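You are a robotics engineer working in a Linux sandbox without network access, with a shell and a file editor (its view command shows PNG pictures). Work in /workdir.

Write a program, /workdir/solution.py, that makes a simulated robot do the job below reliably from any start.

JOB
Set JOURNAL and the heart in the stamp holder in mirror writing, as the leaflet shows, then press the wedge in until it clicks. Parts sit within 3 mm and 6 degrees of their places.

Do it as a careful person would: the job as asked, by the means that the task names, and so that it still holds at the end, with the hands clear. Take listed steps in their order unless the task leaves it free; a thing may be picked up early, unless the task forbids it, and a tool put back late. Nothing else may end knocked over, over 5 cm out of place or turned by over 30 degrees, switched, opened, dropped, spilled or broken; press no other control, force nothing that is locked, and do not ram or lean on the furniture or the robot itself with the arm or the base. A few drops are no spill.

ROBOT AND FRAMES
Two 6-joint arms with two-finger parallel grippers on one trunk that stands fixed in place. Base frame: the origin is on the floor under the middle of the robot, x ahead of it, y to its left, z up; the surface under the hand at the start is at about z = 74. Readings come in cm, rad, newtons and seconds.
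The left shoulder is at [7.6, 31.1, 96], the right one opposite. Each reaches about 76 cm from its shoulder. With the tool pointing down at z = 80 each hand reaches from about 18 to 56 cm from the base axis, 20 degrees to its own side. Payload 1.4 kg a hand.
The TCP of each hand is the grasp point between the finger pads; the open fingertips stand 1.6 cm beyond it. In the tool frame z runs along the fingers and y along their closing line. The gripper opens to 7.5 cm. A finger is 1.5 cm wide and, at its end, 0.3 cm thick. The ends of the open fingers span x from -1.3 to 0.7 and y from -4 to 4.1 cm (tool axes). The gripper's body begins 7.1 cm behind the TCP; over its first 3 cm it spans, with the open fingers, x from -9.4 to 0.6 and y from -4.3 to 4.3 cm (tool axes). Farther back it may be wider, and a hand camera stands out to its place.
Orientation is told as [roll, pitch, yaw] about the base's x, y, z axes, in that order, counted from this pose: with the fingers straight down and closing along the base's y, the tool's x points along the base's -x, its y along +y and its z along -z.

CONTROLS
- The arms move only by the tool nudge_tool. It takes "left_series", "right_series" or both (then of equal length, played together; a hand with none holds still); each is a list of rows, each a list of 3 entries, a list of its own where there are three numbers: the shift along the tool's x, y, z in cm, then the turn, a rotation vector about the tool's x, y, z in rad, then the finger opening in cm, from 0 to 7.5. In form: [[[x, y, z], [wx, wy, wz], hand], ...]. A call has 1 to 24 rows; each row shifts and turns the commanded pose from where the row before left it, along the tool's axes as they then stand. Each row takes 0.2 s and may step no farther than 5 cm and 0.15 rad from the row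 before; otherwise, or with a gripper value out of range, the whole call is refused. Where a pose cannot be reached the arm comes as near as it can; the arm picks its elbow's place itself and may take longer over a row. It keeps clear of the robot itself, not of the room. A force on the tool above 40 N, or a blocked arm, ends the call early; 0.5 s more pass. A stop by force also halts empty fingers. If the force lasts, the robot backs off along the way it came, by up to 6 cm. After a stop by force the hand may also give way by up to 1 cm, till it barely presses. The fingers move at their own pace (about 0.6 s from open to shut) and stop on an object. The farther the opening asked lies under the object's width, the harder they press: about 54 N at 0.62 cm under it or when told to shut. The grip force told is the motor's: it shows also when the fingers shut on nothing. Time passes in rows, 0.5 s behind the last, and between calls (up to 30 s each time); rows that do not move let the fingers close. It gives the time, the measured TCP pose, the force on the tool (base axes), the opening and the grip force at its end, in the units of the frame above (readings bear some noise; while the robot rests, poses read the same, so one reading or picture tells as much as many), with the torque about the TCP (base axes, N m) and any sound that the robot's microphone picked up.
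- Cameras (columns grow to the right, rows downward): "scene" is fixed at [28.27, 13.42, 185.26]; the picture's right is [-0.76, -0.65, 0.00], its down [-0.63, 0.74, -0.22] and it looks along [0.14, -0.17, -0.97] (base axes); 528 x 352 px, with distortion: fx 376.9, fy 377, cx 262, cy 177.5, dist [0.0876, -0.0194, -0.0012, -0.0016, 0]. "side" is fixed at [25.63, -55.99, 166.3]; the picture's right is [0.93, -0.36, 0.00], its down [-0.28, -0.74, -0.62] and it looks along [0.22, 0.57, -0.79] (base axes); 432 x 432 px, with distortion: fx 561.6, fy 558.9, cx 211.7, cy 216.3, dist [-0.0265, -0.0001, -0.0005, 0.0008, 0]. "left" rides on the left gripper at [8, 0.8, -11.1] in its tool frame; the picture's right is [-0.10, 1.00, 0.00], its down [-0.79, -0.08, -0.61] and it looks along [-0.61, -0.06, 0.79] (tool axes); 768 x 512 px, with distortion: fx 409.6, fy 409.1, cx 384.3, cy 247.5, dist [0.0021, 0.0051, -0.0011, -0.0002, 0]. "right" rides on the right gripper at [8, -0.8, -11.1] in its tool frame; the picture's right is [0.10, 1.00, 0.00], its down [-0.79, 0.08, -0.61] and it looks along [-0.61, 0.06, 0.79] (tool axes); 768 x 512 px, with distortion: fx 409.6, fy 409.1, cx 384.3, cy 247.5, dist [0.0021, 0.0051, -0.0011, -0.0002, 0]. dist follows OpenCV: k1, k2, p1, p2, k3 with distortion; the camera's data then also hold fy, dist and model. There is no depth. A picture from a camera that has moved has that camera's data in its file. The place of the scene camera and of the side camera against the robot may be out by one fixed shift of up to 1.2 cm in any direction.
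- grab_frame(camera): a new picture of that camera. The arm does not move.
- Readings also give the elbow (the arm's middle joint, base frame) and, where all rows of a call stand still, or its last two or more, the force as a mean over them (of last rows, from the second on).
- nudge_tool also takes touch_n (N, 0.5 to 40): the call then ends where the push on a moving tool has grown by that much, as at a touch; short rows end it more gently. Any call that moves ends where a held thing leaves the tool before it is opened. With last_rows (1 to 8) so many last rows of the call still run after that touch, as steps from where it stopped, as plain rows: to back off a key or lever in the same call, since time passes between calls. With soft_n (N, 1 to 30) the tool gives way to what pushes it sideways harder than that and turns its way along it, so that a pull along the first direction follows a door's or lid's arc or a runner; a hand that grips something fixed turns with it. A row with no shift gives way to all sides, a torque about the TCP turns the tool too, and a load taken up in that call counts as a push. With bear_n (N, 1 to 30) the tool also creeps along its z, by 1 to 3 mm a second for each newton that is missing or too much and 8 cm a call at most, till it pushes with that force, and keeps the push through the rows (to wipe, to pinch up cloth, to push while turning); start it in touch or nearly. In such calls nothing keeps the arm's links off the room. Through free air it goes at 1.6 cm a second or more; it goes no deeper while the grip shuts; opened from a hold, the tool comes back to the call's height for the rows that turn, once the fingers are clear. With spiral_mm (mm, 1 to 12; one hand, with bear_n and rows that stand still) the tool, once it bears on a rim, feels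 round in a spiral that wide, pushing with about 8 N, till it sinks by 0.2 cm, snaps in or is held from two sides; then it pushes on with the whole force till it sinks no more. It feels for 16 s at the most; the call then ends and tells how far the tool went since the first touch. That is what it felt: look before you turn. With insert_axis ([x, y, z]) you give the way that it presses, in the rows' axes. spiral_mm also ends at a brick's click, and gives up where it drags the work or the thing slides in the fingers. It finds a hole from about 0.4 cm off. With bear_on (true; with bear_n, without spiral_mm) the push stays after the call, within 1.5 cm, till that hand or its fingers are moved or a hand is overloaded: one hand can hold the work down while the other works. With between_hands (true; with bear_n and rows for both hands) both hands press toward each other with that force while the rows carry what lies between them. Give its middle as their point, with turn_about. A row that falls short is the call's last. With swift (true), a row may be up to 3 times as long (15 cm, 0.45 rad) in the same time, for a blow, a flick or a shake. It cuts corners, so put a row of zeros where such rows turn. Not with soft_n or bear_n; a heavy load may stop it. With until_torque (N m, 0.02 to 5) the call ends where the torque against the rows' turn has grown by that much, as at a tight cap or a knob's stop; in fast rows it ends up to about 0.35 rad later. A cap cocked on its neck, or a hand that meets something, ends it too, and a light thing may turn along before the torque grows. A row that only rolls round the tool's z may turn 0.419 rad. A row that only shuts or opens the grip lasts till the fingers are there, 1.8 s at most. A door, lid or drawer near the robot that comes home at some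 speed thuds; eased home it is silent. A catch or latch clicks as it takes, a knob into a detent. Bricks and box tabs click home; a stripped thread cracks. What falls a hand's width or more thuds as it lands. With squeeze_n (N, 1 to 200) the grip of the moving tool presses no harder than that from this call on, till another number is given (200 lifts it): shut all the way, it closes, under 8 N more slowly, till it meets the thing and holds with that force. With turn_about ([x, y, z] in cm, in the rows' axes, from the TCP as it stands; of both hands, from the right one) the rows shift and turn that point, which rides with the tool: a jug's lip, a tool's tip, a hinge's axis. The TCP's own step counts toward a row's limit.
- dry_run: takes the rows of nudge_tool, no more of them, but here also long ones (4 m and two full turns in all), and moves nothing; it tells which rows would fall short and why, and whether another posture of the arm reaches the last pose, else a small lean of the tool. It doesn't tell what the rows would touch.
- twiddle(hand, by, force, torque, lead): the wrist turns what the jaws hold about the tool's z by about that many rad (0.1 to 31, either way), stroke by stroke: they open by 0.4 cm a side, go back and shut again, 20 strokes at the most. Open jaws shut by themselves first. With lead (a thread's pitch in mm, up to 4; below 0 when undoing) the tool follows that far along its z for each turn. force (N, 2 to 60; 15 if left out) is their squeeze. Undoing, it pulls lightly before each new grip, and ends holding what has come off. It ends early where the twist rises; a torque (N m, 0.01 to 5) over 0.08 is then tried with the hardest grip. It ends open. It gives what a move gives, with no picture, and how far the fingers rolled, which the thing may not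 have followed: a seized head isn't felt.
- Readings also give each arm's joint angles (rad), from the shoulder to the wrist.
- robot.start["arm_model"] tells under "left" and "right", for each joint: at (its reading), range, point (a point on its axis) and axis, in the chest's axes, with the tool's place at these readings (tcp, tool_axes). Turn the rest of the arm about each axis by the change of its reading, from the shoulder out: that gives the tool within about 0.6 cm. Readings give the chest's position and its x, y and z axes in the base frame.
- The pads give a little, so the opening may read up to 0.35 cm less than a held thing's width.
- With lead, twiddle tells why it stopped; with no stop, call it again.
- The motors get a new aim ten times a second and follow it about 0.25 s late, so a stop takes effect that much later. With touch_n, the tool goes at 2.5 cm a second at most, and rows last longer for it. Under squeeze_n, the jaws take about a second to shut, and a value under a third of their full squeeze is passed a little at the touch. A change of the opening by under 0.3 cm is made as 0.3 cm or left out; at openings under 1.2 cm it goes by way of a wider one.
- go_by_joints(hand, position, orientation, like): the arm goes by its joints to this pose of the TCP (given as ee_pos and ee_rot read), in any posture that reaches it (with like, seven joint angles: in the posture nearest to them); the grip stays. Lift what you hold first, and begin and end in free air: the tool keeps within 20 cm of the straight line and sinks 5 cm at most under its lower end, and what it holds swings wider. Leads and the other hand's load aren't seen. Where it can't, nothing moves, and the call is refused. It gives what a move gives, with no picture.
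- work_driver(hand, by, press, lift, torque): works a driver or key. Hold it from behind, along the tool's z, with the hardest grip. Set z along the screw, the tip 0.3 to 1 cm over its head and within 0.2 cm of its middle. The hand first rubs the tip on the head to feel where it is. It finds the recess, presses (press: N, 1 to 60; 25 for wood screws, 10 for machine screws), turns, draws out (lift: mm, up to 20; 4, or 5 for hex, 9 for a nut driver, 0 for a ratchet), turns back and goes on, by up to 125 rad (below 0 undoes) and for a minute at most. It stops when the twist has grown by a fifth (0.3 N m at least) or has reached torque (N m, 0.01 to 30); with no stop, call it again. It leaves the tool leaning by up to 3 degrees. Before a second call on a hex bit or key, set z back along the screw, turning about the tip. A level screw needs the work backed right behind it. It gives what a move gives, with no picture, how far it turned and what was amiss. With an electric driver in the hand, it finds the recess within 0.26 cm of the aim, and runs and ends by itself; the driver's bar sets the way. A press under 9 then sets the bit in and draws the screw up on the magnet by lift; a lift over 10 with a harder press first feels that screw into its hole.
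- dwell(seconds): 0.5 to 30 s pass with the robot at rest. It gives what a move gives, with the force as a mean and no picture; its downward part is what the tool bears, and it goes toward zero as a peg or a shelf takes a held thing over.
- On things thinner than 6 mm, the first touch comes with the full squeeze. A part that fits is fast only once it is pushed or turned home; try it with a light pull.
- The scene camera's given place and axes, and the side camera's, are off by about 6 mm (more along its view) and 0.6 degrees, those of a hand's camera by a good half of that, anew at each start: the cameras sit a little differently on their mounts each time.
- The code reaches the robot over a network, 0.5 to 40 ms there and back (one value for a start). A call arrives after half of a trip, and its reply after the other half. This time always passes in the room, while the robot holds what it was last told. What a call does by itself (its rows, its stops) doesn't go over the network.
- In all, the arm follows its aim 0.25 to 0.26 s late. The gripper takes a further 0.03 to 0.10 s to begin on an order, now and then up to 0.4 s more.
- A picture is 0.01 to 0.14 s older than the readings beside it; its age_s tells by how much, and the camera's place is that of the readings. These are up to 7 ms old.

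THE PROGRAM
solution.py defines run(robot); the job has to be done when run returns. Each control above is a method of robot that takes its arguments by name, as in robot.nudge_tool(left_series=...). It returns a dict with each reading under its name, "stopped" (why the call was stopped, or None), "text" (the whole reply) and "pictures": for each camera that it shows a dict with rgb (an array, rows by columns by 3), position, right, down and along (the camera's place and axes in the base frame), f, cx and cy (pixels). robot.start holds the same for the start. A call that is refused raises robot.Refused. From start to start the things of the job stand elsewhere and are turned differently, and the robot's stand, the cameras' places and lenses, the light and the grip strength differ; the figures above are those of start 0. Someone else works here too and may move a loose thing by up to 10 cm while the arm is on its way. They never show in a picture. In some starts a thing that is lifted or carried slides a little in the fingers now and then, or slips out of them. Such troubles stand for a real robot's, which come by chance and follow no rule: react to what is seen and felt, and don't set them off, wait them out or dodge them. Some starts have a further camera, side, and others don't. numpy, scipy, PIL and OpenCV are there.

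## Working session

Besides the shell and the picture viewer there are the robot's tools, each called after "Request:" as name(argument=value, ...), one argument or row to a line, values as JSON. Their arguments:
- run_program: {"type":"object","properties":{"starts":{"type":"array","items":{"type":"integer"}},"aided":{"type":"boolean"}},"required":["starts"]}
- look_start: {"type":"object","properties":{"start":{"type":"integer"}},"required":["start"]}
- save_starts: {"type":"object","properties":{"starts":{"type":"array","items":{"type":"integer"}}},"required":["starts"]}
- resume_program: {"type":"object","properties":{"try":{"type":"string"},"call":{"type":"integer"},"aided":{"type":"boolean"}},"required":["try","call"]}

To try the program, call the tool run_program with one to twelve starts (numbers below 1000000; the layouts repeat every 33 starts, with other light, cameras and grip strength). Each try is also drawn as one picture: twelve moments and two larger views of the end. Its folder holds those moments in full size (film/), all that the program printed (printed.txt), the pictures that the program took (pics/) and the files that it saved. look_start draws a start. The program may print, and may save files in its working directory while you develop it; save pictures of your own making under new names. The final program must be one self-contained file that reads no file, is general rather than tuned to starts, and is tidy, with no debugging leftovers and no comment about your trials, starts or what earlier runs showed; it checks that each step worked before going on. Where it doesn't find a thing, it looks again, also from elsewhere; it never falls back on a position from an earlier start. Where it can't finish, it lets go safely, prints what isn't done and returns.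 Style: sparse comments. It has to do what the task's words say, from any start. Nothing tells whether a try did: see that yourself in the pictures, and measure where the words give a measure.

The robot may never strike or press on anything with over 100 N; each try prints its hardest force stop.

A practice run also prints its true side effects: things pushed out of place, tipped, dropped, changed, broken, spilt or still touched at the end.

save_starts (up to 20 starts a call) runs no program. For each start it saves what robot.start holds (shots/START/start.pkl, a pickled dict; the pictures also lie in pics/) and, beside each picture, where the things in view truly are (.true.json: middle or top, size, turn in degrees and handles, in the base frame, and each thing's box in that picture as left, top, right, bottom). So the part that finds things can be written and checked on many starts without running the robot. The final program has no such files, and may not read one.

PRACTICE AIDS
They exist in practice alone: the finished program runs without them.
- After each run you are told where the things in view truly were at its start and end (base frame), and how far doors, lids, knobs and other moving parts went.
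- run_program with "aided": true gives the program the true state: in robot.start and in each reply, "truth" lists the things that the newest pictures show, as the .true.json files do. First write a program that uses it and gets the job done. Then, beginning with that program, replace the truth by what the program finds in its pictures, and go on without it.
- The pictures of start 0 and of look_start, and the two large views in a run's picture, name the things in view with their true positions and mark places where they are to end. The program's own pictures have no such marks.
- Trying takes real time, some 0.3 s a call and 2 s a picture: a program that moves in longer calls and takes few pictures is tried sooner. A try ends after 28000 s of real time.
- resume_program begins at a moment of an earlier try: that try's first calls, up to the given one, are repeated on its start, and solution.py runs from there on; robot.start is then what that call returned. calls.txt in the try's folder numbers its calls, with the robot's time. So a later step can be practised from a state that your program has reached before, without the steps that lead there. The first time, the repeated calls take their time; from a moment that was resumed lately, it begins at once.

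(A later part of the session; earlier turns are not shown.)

```bash
cd /workdir && cat src/p1.py | cut -c1-220 && cat src/p2.py
```

```text
"""Sets JOURNAL and the heart in the stamp holder and locks them with the wedge.

Units are cm, rad and N; poses are 4 x 4 matrices. The holder is first put where both
hands reach it upright. The hand cameras find every part and correct the arms' readings.
"""
import contextlib
import copy
import itertools
import re

import cv2
import numpy as np
from scipy.spatial.transform import Rotation

TABLE, TRAY, SAFE = 74.0, 74.4, 78.4
ZONE = np.array([[18.0, -52.0], [78.0, 52.0]])

# The holder's red end is at its +x. Blocks stand in it with their axes along its axes.
HALF_LENGTH, HALF_WIDTH, RIM = 8.2, 1.82, 2.1
SLOT_END, SLOT_SIDE, FLOOR = 7.0, 1.02, 1.0
DEPTH, FACE = 1.8, 2.45
WIDTHS = {'J': 1.20, 'O': 1.72, 'U': 1.59, 'R': 1.63, 'N': 1.68, 'A': 1.57, 'L': 1.45,
          'heart': 1.52, 'E': 1.48, 'S': 1.30, 'T': 1.40}
LINE = ['J', 'O', 'U', 'R', 'N', 'A', 'L', 'heart']

# The mirrored faces from above, in the order of WIDTHS, 0.08 cm a cell.
FACES = """
.................. ........--........ .................. ..................
....-+++++-....... ....--++++++--.... .--+++-..--++++-.. .....--++++++++-..
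...--+###+-....... ...-+#++-++##+-... ..-+++-..-++##+-.. ....-++++++###+--.
....-+###-........ ..-+##--.--+##+-.. ..-++-....-+##+-.. ...-+##+--+###+-..
....-+###-........ .-+##+-....-###-.. ..-++-....-+##+-.. ...-###+---+##+-..
....-+###-........ .-###+.....-+##+.. ..-++-....-+##+-.. ...-###----+##+-..
....-+###-........ .+###-.....-+##+-. ..-++-....-+##+-.. ...-+##+---+##+-..
....-+###-........ .+###-.....-+###-. ..-++-....-+##+-.. ...-+##++-++##+-..
....-+###-........ .+###-.....-+###-. ..-++-....-+##+-.. ....-+###+####+-..
.....+###-........ .+###-.....-+###-. ..-++-....-+##+-.. ....-+####+###+-..
.....+###-........ .-###+.....-+##+.. ..-++-....-+##+-.. ....-+##+++###+-..
.....-###-........ .-+##+.....-###+.. ...++--...-+##+... ...-+###+--+##+-..
.....-###-.-+-.... ..+##+-...-+##+-.. ...-++----+###-... ...-+##+---+##+-..
.....-+##+-++-.... ..-+##+---++#+-... ...-+++--++##+-... .--+##+----+##+-..
......-+##+#+-.... ...--++++++++-.... ....--+++++++-.... .-++#+----++##+-..
.......--+++-..... .....-------...... ......------...... .------..-------..

.................. .................. .................. .....-......-.....
.-++++-...-+++++-. .......+++-....... ........-++++++-.. ..--+++----+++-...
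.--##+-..-+###+-.. ......-+##+-...... ........--+###+-.. .--+###++++###+--.
..-++-...-####+... ......-####+...... .........-+###-... .-+############+-.
..-++-.--#####+... .....-+####+-..... ..........+###-... .-##############-.
..-++---+#####+... .....-####+#-..... ..........+###-... .-##############-.
..-++--+###++#+... .....+###++++-.... ..........-###-... .-+############+-.
..-+#++###+--#+... ....-+###+-++-.... ..........-###-... .-+############+-.
..-+#+###+---#+... ....-###++-+#+.... ..........-###-... ..-+##########+-..
..-+#####-..-#+... ...-+####+++#+-... ..........-###-... ...-+########+-...
...+####-...-#+... ...-+###++++##-... .-.-......+###-... ....-+######+-....
...+###+....-#+... ...+###+----+#+... .--+-.....+###-... .....-++###+-.....
...+##+-....-#+... ..-+###------++-.. .--++-...-+###-... ......-++#+-......
...+#+-.....-#+-.. .--###+--...-+#-.. .--+#+----+###+-.. .......-++-.......
...++-.....-+#++-. .-+####+-...-+#+-. .--+##++++####+-.. ........--........
...--......-----.. .--++++-....--+--. .-.-------------.. ..................

.................. .......---........ ....-----------...
....+++++++++++-.. .....-+++++--..... ..-++++++++++++-..
...-+#++++####+-.. ....-++++++++-.... ..+#+++####+++#+..
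...-++----+###-... ....-++---+##-.... ..++--++###+--++..
...-+-----+###-... ....-+----+##+.... ..++---+##+---++..
....------+##+-... .....----++##+.... ..--.--+##+-..--..
.....-+---+##+-... .....--++####+.... ......-+##+-......
.....-#+++###+-... ....--+#####+-.... ......-+##+-......
.....-##+####+-... ....-+#####+-..... ......-+##+-......
.....-++--+##+-... ...-+###++---..... ......-+##+-......
.....-----+##+-... ...-+##+---.--.... ......-+##+-......
...--....-+##+-... ...-+#+--..--+.... ......-+##+-......
..-+-....-+###-... ...-+#+--..-++-... ......-+##+-......
..-++-----+###-... ....-+++---+++-... .....--+##+-......
...+#+++++####+-.. .....-+++++++-.... .....-++##++-.....
...-------------.. ......-------..... .....---+----.....
"""

# Outline of a finger in the tool frame, y from its inner face.
FINGER = np.array([[-3.596, 0.135, -1.781], [-1.732, 0.007, 0.268], [-0.466, 0.008, 1.679],
                   [0.586, 0.013, 1.687], [0.632, 0.276, 1.699], [0.643, 0.754, -1.05],
                   [0.665, 2.345, -4.912]])
TIP, PAD = 1.69, np.array([-0.1, 0, 1.0])
BULK = np.array([[x, side * y, z] for side in (-1, 1) for x, y, z in (
    (-9.4, 4.3, -7.1), (-9.4, 4.3, -10.1), (0.7, 6.0, -5.0), (9.7, 3.0, -9.8), (11.1, 3.0, -11.6))])
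DOWN = np.diag([-1.0, 1.0, -1.0, 1.0])


class Failure(Exception):
    pass


def frame(place=(0, 0, 0), turn=(0, 0, 0)):
    T = np.eye(4)
    T[:3, :3] = cv2.Rodrigues(np.array(turn, float))[0]
    T[:3, 3] = place
    return T


def flat(x, y, z, yaw):
    return frame((x, y, z), (0, 0, yaw))


def invert(T):
    out = np.eye(4)
    out[:3, :3] = T[:3, :3].T
    out[:3, 3] = -T[:3, 3] @ T[:3, :3]
    return out


def apply(T, points):
    return np.asarray(points, float) @ T[:3, :3].T + T[:3, 3]


def rotvec(R):
    return cv2.Rodrigues(np.ascontiguousarray(R[:3, :3]))[0].ravel()


def offset(A, B):
    """Shift and turn, along the outer axes, that take B to A."""
    return np.concatenate([A[:3, 3] - B[:3, 3], rotvec(A[:3, :3] @ B[:3, :3].T)])


def displaced(T, by):
    out = frame(turn=by[3:] if len(by) > 3 else (0, 0, 0)) @ T
    out[:3, 3] = T[:3, 3] + by[:3]
    return out


def raised(T, by):
    return displaced(T, (0, 0, by))


def heading(T):
    return np.arctan2(T[1, 0], T[0, 0])


def wrap(angle):
    return (angle + np.pi) % (2 * np.pi) - np.pi


def variances(*sigmas):
    return np.diag(np.square(sigmas))


UPPER, FORE, KINK, WRIST = 26.4, np.hypot(24.5, 6.0), np.arctan2(6.0, 24.5), 7.4
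GRIPPER = np.array([4.4, 0.0, 16.63])
FLANGE = np.array([[0.0, 0, 1], [0, 1, 0], [-1, 0, 0]])
LOW = np.array([-2.4, -1.45, 0.5, -1.48, -1.48, -2.0])
HIGH = np.array([2.4, 2.0, 2.9, 1.48, 1.48, 2.0])


def forward(base, joints):
    swing, shoulder, elbow, wrist, side, roll = joints
    fore = shoulder + elbow - np.pi / 2
    pitch = fore + wrist
    out = 2 + UPPER * np.sin(shoulder) + FORE * np.cos(fore - KINK) + WRIST * np.cos(pitch)
    up = UPPER * np.cos(shoulder) - FORE * np.sin(fore - KINK) - WRIST * np.sin(pitch)
    T = (frame(turn=(0, 0, swing)) @ frame((out, 0, up), (0, pitch, 0))
         @ frame(turn=(0, 0, side)) @ frame(turn=(roll, 0, 0)))
    T[:3, :3] = T[:3, :3] @ FLANGE
    T[:3, 3] += base + T[:3, :3] @ GRIPPER
    return T


def backward(base, T):
    """Joint angles for a tool pose; beyond reach the elbow comes out straight."""
    x, y, up = T[:3, 3] - T[:3, :3] @ GRIPPER - base
    swing = np.arctan2(y, x)
    N = frame(turn=(0, 0, -swing))[:3, :3] @ T[:3, :3] @ FLANGE.T
    pitch = np.arctan2(-N[2, 0], N[0, 0])
    out, up = np.hypot(x, y) - 2 - WRIST * np.cos(pitch), up + WRIST * np.sin(pitch)
    cosine = (out ** 2 + up ** 2 - UPPER ** 2 - FORE ** 2) / (2 * UPPER * FORE)
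    bend = np.arccos(min(1.0, max(-1.0, cosine)))
    shoulder = np.arctan2(out, up) - np.arctan2(FORE * np.sin(bend), UPPER + FORE * np.cos(bend))
    elbow = bend + KINK
    return np.array([swing, shoulder, elbow, pitch - shoulder - elbow + np.pi / 2,
                     np.arcsin(min(1.0, max(-1.0, N[1, 0]))), np.arctan2(-N[1, 2], N[1, 1])])


def ring(x, y, z):
    corners = [(-x, -y, z), (x, -y, z), (x, y, z), (-x, y, z)]
    return [(corners[k - 1], corners[k]) for k in range(4)]


def posts(x, y, low, high):
    return [((i * x, j * y, low), (i * x, j * y, high)) for i in (-1, 1) for j in (-1, 1)]


class Thing:
    """A part with its visible edges and solid boxes, the origin under its middle."""

    def __init__(self, name, size, edges, boxes, spots=None, shades=None):
        self.name, self.size = name, np.array(size)
        self.spots, self.shades = spots, shades
        self.edges, self.boxes = np.array(edges, float), np.array(boxes, float)
        self.corners = np.unique(self.edges.reshape(-1, 3), axis=0)
        self.pose = None
        self.seat = None
        self.seen = -1

    def middle(self, pose=None):
        return apply(self.pose if pose is None else pose, (0, 0, self.size[2] / 2))


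def read_faces():
    banks = [[row.split() for row in bank.split('\n')] for bank in FACES.strip().split('\n\n')]
    return [np.float32([['#+-.'.index(c) for c in row[k]] for row in bank])
            for bank in banks for k in range(len(bank[0]))]


def make_things():
    L, W, e, s = HALF_LENGTH, HALF_WIDTH, SLOT_END, SLOT_SIDE
    things = [Thing('holder', (2 * L, 2 * W, RIM),
                    ring(L, W, 0) + ring(L, W, RIM) + posts(L, W, 0, RIM) + ring(e, s, RIM)
                    + ring(e, s, FLOOR) + posts(e, s, FLOOR, RIM),
                    [[(-L, -W, 0), (L, W, FLOOR)], [(-L, -W, 0), (L, -s, RIM)],
                     [(-L, s, 0), (L, W, RIM)], [(-L, -W, 0), (-e, W, RIM)],
                     [(e, -W, 0), (L, W, RIM)]])]
    y = DEPTH / 2 - 0.016
    spots = np.array([[0.08 * (column - 8.5), 0.08 * (7.5 - row), FACE]
                      for row in range(16) for column in range(18)])
    for (name, width), face in zip(WIDTHS.items(), read_faces()):
        x = width / 2 - 0.017
        on = np.abs(spots[:, 0]) < x - 0.08
        things.append(Thing(name, (width, DEPTH, 2.5),
                            ring(x, y, 0) + posts(x, y, 0, 2.25) + ring(x - 0.02, y - 0.02, 2.37),
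                            [[(-x, -y, 0), (x, y, 2.25)]], spots[on], face.ravel()[on]))
    x, y, foot, knee, top = 0.675, 0.872, 0.37, 0.66, 2.17
    slopes = [((i * foot, j * y, 0), (i * x, j * y, knee)) for i in (-1, 1) for j in (-1, 1)]
    spots = np.array([[i / 15, j / 6, top] for i in range(-15, 16) for j in range(-7, 8)])
    things.append(Thing('wedge', (1.4, DEPTH, 2.2),
                        ring(x, y, top) + posts(x, y, knee, top) + ring(x, y, knee)[::2]
                        + ring(foot, y, 0) + slopes,
                        [[(-x, -y, knee), (x, y, top)], [(-foot, -y, 0), (foot, y, top)]],
                        spots, np.float32((np.abs(spots[:, :2]) > (x, y)).any(1))))
    return {thing.name: thing for thing in things}


def blur(image, sigma):
    return cv2.GaussianBlur(image.astype(np.float32), (0, 0), sigma)


def blobs(mask, scale):
    """Middle and area of each patch in a plan of the table."""
    _, _, stats, middles = cv2.connectedComponentsWithStats(mask.astype(np.uint8))
    return [(ZONE[0] + middle / scale, area / scale ** 2)
            for middle, area in zip(middles[1:], stats[1:, cv2.CC_STAT_AREA])]


def read_plan(plan, scale, points):
    cells = np.round((points[..., :2] - ZONE[0]) * scale).astype(int)
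    inside = ((cells >= 0) & (cells < plan.shape[::-1])).all(-1)
    cells = cells * inside[..., None]
    return plan[cells[..., 1], cells[..., 0]] * inside


class Picture:
    """An undistorted picture; its colours are told against the table's blue."""

    def __init__(self, data, tint=None):
        self.K = np.array([[data['f'], 0, data['cx']], [0, data.get('fy', data['f']), data['cy']],
                           [0, 0, 1]])
        rgb = np.asarray(data['rgb'], np.float32)
        maps = cv2.initUndistortRectifyMap(self.K, np.array(data.get('dist', [0] * 5), float), None,
                                           self.K, rgb.shape[1::-1], cv2.CV_32FC1)
        rgb = cv2.remap(rgb, *maps, cv2.INTER_CUBIC, borderMode=cv2.BORDER_REPLICATE)
        self.rgb = blur(np.maximum(rgb, 0), 0.7)
        self.pose = frame(data['position'])
        axes = np.array([data['right'], data['down'], data['along']]).T
        self.pose[:3, :3] = Rotation.from_matrix(axes).as_matrix()
        self.covered = np.zeros(rgb.shape[:2], bool)

        logs = np.log(blur(self.rgb, 0.7) + 4)
        cool = logs[..., 2] - logs[..., 0]
        lit = logs[..., 1] > np.percentile(logs[..., 1], 90) - 0.8
        self.tint = np.percentile(cool[lit], 90) if tint is None else tint
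        table = lit & (cool > min(self.tint, np.percentile(cool[lit], 99)) - 0.06)
        logs -= np.median(logs[table], axis=0)
        self.light = logs[..., 1]
        red, blue = logs[..., 0] - self.light, logs[..., 2] - self.light
        self.warmth = red - blue
        self.blue = (self.warmth < 0.19) & (self.light > -1.0)
        self.warm = self.warmth > 0.6
        self.pink = (red > 0.4) & (red < 0.78) & (red + blue > 0.13) & (self.light > -0.8)
        self.red = red > 0.85

    def project(self, points):
        local = apply(invert(self.pose), points) @ self.K.T
        return local[..., :2] / np.maximum(local[..., 2:], 0.5)

    def cover(self, points, margin=4):
        mask = np.zeros(self.covered.shape, np.uint8)
        cv2.fillConvexPoly(mask, cv2.convexHull(self.project(points).round().astype(np.int32)), 1)
        self.covered |= cv2.dilate(mask, np.ones((2 * margin + 1,) * 2, np.uint8)) > 0

    def shows(self, points):
        uv = self.project(points)
        shown = ((uv > 4) & (uv < np.array(self.covered.shape[::-1]) - 5)).all(1)
        shown[shown] = ~self.covered[uv[shown, 1].astype(int), uv[shown, 0].astype(int)]
        return shown

    def plan(self, image, height, scale):
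        """The image laid onto a level plane over the table, with scale cells a cm."""
        cell = np.array([[1 / scale, 0, ZONE[0, 0]], [0, 1 / scale, ZONE[0, 1]],
                         [0, 0, height], [0, 0, 1]])
        warp = self.K @ (invert(self.pose) @ cell)[:3]
        size = ((ZONE[1] - ZONE[0]) * scale).astype(int)
        plan = cv2.warpPerspective(np.asarray(image, np.float32), warp, tuple(map(int, size)),
                                   flags=cv2.INTER_LINEAR | cv2.WARP_INVERSE_MAP)
        ahead = warp[2, 0] * np.arange(size[0]) + warp[2, 1] * np.arange(size[1])[:, None]
        return plan * (ahead + warp[2, 2] > 3)

    def share(self, mask, points):
        points = points[self.shows(points)]
        uv = self.project(points).astype(int)
        return mask[uv[:, 1], uv[:, 0]].mean() if len(points) else 0.0

    def likeness(self, thing, pose):
        """How well the thing's top at this pose agrees with the picture."""
        points = apply(pose, thing.spots)
        shown = self.shows(points)
        if shown.mean() < 0.4 or thing.shades[shown].std() < 0.1:
            return 0.0
        at = np.float32(self.project(points[shown]))[None]
        seen = cv2.remap(self.light, at, None, cv2.INTER_LINEAR)[0]
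        return float(np.nan_to_num(np.corrcoef(seen, thing.shades[shown])[0, 1]))

    def probe(self, image, points, along, reach):
        """The strongest edge across each model point: normal, distance in px, strength.

        In a one-channel image only steps up along the normal count.
        """
        uv = self.project(points)
        tangent = self.project(points + 1e-3 * along) - uv
        tangent /= np.linalg.norm(tangent, axis=1, keepdims=True) + 1e-12
        normal = tangent[:, ::-1] * (1, -1)
        steps = np.arange(-reach - 1, reach + 1.01, 0.5)
        profile = 0
        for beside in (-1, 0, 1):
            at = (uv + beside * tangent)[:, None] + normal[:, None] * steps[:, None]
            profile = profile + cv2.remap(image, at.astype(np.float32), None, cv2.INTER_LINEAR,
                                          borderMode=cv2.BORDER_REPLICATE) / 3
        slope = profile[:, 2:] - profile[:, :-2]
        slope = np.linalg.norm(slope, axis=2) if image.ndim == 3 else np.maximum(slope, 0)
        peak = np.clip(slope.argmax(1), 1, slope.shape[1] - 2)
        a, b, c = (slope[np.arange(len(uv)), peak + k] for k in (-1, 0, 1))
        between = np.clip(0.5 * (a - c) / np.minimum(a - 2 * b + c, -1e-6), -1, 1)
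        strength = np.clip((b - 2.5) / 12, 0, 1) * (b >= a) * (b >= c)
        apart = uv[None] - uv[:, None]
        across = np.abs((apart * normal[:, None]).sum(2))
        crowded = ((across > 0.4) & (across < 2.5) & (np.abs(tangent @ tangent.T) > 0.9)
                   & (np.abs((apart * tangent[:, None]).sum(2)) < 6)).any(1)
        return normal, steps[peak + 1] + between / 2, strength * np.where(crowded, 0.2, 1)


def sample(edges, spacing):
    counts = np.maximum(1, np.linalg.norm(edges[:, 1] - edges[:, 0], axis=1) // spacing).astype(int)
    parts = np.concatenate([(np.arange(n) + 1) / (n + 1) for n in counts])
    edges = np.repeat(edges, counts, axis=0)
    along = edges[:, 1] - edges[:, 0]
    return edges[:, 0] + parts[:, None] * along, along


def hidden(points, eye, thing, pose, slack):
    points, eye = apply(invert(pose), points), apply(invert(pose), eye)
    rays = eye - points
    rays = np.where(np.abs(rays) < 1e-9, 1e-9, rays)[:, None]
    a = (thing.boxes[:, 0] - slack - points[:, None]) / rays
    b = (thing.boxes[:, 1] + slack - points[:, None]) / rays
    enter, leave = np.minimum(a, b).max(2), np.maximum(a, b).min(2)
    return ((enter < leave) & (leave > 0) & (enter < 1)).any(1)


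class Fit:
    """A pose that is pulled, step by step, onto the edges in a picture."""

    def __init__(self, picture, pose, doubt):
        self.picture, self.guess, self.pose = picture, pose, pose
        self.prior = np.linalg.inv(doubt)
        self.quality, self.count = 0.0, 0
        self.information, self.pull = np.zeros((6, 6)), np.zeros(6)

    def step(self, image, points, along, reach):
        self.quality, self.count = 0.0, len(points)
        self.along, self.agree = along, np.zeros(len(points), bool)
        if self.count < 6:
            return
        picture = self.picture
        normal, distance, strength = picture.probe(image, points, along, reach)
        local = apply(invert(picture.pose), points)
        slope = normal * picture.K[0, 0] / local[:, 2:]
        slope = np.c_[slope, -(slope * local[:, :2]).sum(1) / local[:, 2]] @ picture.pose[:3, :3].T
        J = np.c_[slope, np.cross(points - self.pose[:3, 3], slope)]
        strayed, move = offset(self.pose, self.guess), np.zeros(6)
        for sigma in np.maximum(0.35, reach * np.array([0.6, 0.4, 0.25, 0.17, 0.17])):
            weight = strength / (sigma ** 2 + (distance - J @ move) ** 2)
            self.information = J.T @ (J * weight[:, None])
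            move = np.linalg.solve(self.information + self.prior,
                                   J.T @ (weight * distance) - self.prior @ strayed)
        left = distance - J @ move
        self.pull = J.T @ (weight * left)
        self.pose = displaced(self.pose, move)
        self.agree = (np.abs(left) < 0.9) & (strength > 0.15)
        self.quality = self.agree.mean()

    def visible(self, points, others):
        shown = self.picture.shows(points)
        for other, pose in others:
            shown &= ~hidden(points, self.picture.pose[:3, 3], other, pose, 0.08)
        return shown

    def outline(self, thing, outside, reaches, others=()):
        """Fits the silhouette; the image 'outside' is brighter beyond the thing."""
        for reach in reaches:
            corners = apply(self.pose, thing.corners)
            hull = cv2.convexHull(self.picture.project(corners).astype(np.float32),
                                  returnPoints=False).ravel()
            edges = np.stack([corners[hull], corners[np.roll(hull, -1)]], axis=1)
            points, along = sample(edges, 0.2 + thing.size[0] / 60)
            shown = self.visible(points, others)
            self.step(outside, points[shown], along[shown], reach)
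        return self

    def edges(self, thing, reaches, others=()):
        eye = self.picture.pose[:3, 3]
        for reach in reaches:
            points, along = sample(apply(self.pose, thing.edges), 0.2 + thing.size[0] / 130)
            shown = self.visible(points, others) & ~hidden(points, eye, thing, self.pose, -0.02)
            self.step(self.picture.rgb, points[shown], along[shown], reach)
        return self

    def moved(self, pose):
        fit = copy.copy(self)
        fit.pose = pose
        return fit

    def strain(self):
        """How far the fit has left the guess's height and tilt, in variances."""
        strayed = offset(self.pose, self.guess)
        return strayed[2:5] @ np.linalg.solve(np.linalg.inv(self.prior)[2:5, 2:5], strayed[2:5])

    def measurement(self, thing):
        """The pose that the picture alone gives, with its covariance."""
        cover = np.linalg.inv(self.information + np.diag([0.3, 0.3, 0.3, 30, 30, 30]))
        ray = self.pose[:3, 3] - self.picture.pose[:3, 3]
        depth, tilt, yaw = {'holder': (0.005, 0.004, 0.002), 'wedge': (0.04, 0.06, 0.02)}.get(
            thing.name, (0.015, 0.03, 0.01))
        floor = variances(0.015, 0.015, 0.015, tilt, tilt, yaw)
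        floor[:3, :3] += np.outer(ray, ray) * depth ** 2
        return displaced(self.pose, cover @ self.pull), cover + floor


class Reader:
    """Finds and names the blocks by the marks on their faces."""
    SCALE, HALF, TURNS = 14, 14, 36

    def __init__(self):
        y, x = np.mgrid[-self.HALF:self.HALF + 1, -self.HALF:self.HALF + 1] / self.SCALE
        marks, masks = [], []
        for face, width in zip(read_faces(), WIDTHS.values()):
            for yaw in np.arange(self.TURNS) * 2 * np.pi / self.TURNS:
                u, v = x * np.cos(yaw) + y * np.sin(yaw), y * np.cos(yaw) - x * np.sin(yaw)
                mark = cv2.remap(face, np.float32(8.5 + u / 0.08), np.float32(7.5 - v / 0.08),
                                 cv2.INTER_LINEAR, borderValue=3)
                mask = (np.abs(u) < width / 2 - 0.1) & (np.abs(v) < DEPTH / 2 - 0.12)
                mark = (mark - mark[mask].mean()) * mask
                marks.append(mark.ravel() / np.linalg.norm(mark))
                masks.append(mask.ravel())
        self.marks, self.masks = np.float32(marks).T, np.float32(masks).T

    def read(self, picture, height):
        """Name, place, yaw and likeness of each face near that height."""
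        scale, half = self.SCALE, self.HALF
        pink = blur(picture.plan(picture.pink & ~picture.covered, height, scale), 0.55 * scale)
        top = cv2.dilate(pink, np.ones((scale + 1,) * 2, np.uint8))
        rows, columns = np.nonzero(((pink > 0.14) & (pink > 0.72 * top))[half:-half, half:-half])
        places = ZONE[0] + (np.c_[columns, rows] + half) / scale
        rays = np.c_[places, np.full(len(places), height)] - picture.pose[:3, 3]
        ranges = np.linalg.norm(rays, axis=1)
        disc = cv2.getStructuringElement(cv2.MORPH_ELLIPSE, (2 * scale + 3,) * 2)
        whole = cv2.erode(np.uint8(picture.plan(~picture.covered, height, scale) > 0.5), disc)
        sharp = picture.K[0, 0] * -rays[:, 2] / ranges ** 2 > 5.5
        usable = np.flatnonzero(sharp & picture.shows(rays + picture.pose[:3, 3]))
        usable = usable[np.argsort(ranges[usable])[:9000]]
        rows, columns, places = rows[usable], columns[usable], places[usable]
        if not len(places):
            return []
        patches = np.lib.stride_tricks.sliding_window_view(
            np.float32(picture.plan(picture.rgb[..., 0], height, scale)), (2 * half + 1,) * 2)
        patches = patches[rows, columns].reshape(len(rows), -1)
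        patches -= patches.mean(1, keepdims=True)
        area = self.masks.sum(0)
        spread = patches ** 2 @ self.masks - (patches @ self.masks) ** 2 / area
        likeness = patches @ self.marks / np.sqrt(np.maximum(spread, 0) + 20 * area)
        likeness *= (area / area.max()) ** 0.15
        likeness = likeness.reshape(len(rows), len(WIDTHS), self.TURNS)
        found = []
        while likeness.max() > 0.79:
            at, k, turn = np.unravel_index(likeness.argmax(), likeness.shape)
            if whole[rows[at] + half, columns[at] + half]:
                found.append((list(WIDTHS)[k], places[at], turn * 2 * np.pi / self.TURNS,
                              likeness[at, k, turn]))
                likeness[:, k] = 0
            likeness[np.linalg.norm(places - places[at], axis=1) < 1.1] = 0
        return found


def spot_holder(picture):
    """Poses at which a brown bar with a red end lies on the blue table."""
    scale, height = 4, TABLE + 1.7
    clear = ~picture.covered
    shown, warm, blue = (picture.plan(mask, height, scale)
                         for mask in (clear, picture.warm & clear, picture.blue & clear))
    along = np.linspace(-15, 0, 31)
    body = np.array([[x, y, 0] for x in along for y in (-1.3, 0, 1.3)])
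    around = np.array([[x, y, 0] for x in along for y in (-3.6, 3.6)])
    found = []
    for end, area in blobs(picture.plan(picture.red & clear, TABLE + RIM, scale) > 0.5, scale):
        if 0.6 < area < 14:
            poses = [flat(*end, TABLE, yaw) for yaw in np.arange(0, 2 * np.pi, 0.04)]
            inner, outer = (np.array([apply(T, points) for T in poses]) for points in (body, around))
            brown = read_plan(warm, scale, inner).sum(1) / (read_plan(shown, scale, inner).sum(1) + 12)
            free = read_plan(blue, scale, outer).sum(1) / (read_plan(shown, scale, outer).sum(1) + 4)
            best = np.argmax(brown + 0.3 * free)
            if brown[best] > 0.6 and free[best] > 0.3:
                found.append(poses[best] @ frame((-(HALF_LENGTH + SLOT_END) / 2, 0, 0)))
    return found


def spot_wedge(picture):
    """Places of small grey patches that are darker than what lies around them."""
    scale, height = 6, TRAY + 1.2
    shade = picture.plan(np.where(picture.covered, 0, picture.light + 3), height, scale)
    around = cv2.morphologyEx(np.float32(shade), cv2.MORPH_CLOSE, np.ones((5 * scale + 1,) * 2))
    grey = picture.plan((picture.warmth < 0.55) & ~picture.covered, height, scale) > 0.5
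    dark = np.uint8(grey & (shade < 2.5) & (around - shade > 0.4))
    dark = cv2.morphologyEx(dark, cv2.MORPH_OPEN, cv2.getStructuringElement(cv2.MORPH_ELLIPSE, (7, 7)))
    return [place for place, area in blobs(dark, scale) if 2.0 < area < 18]
```

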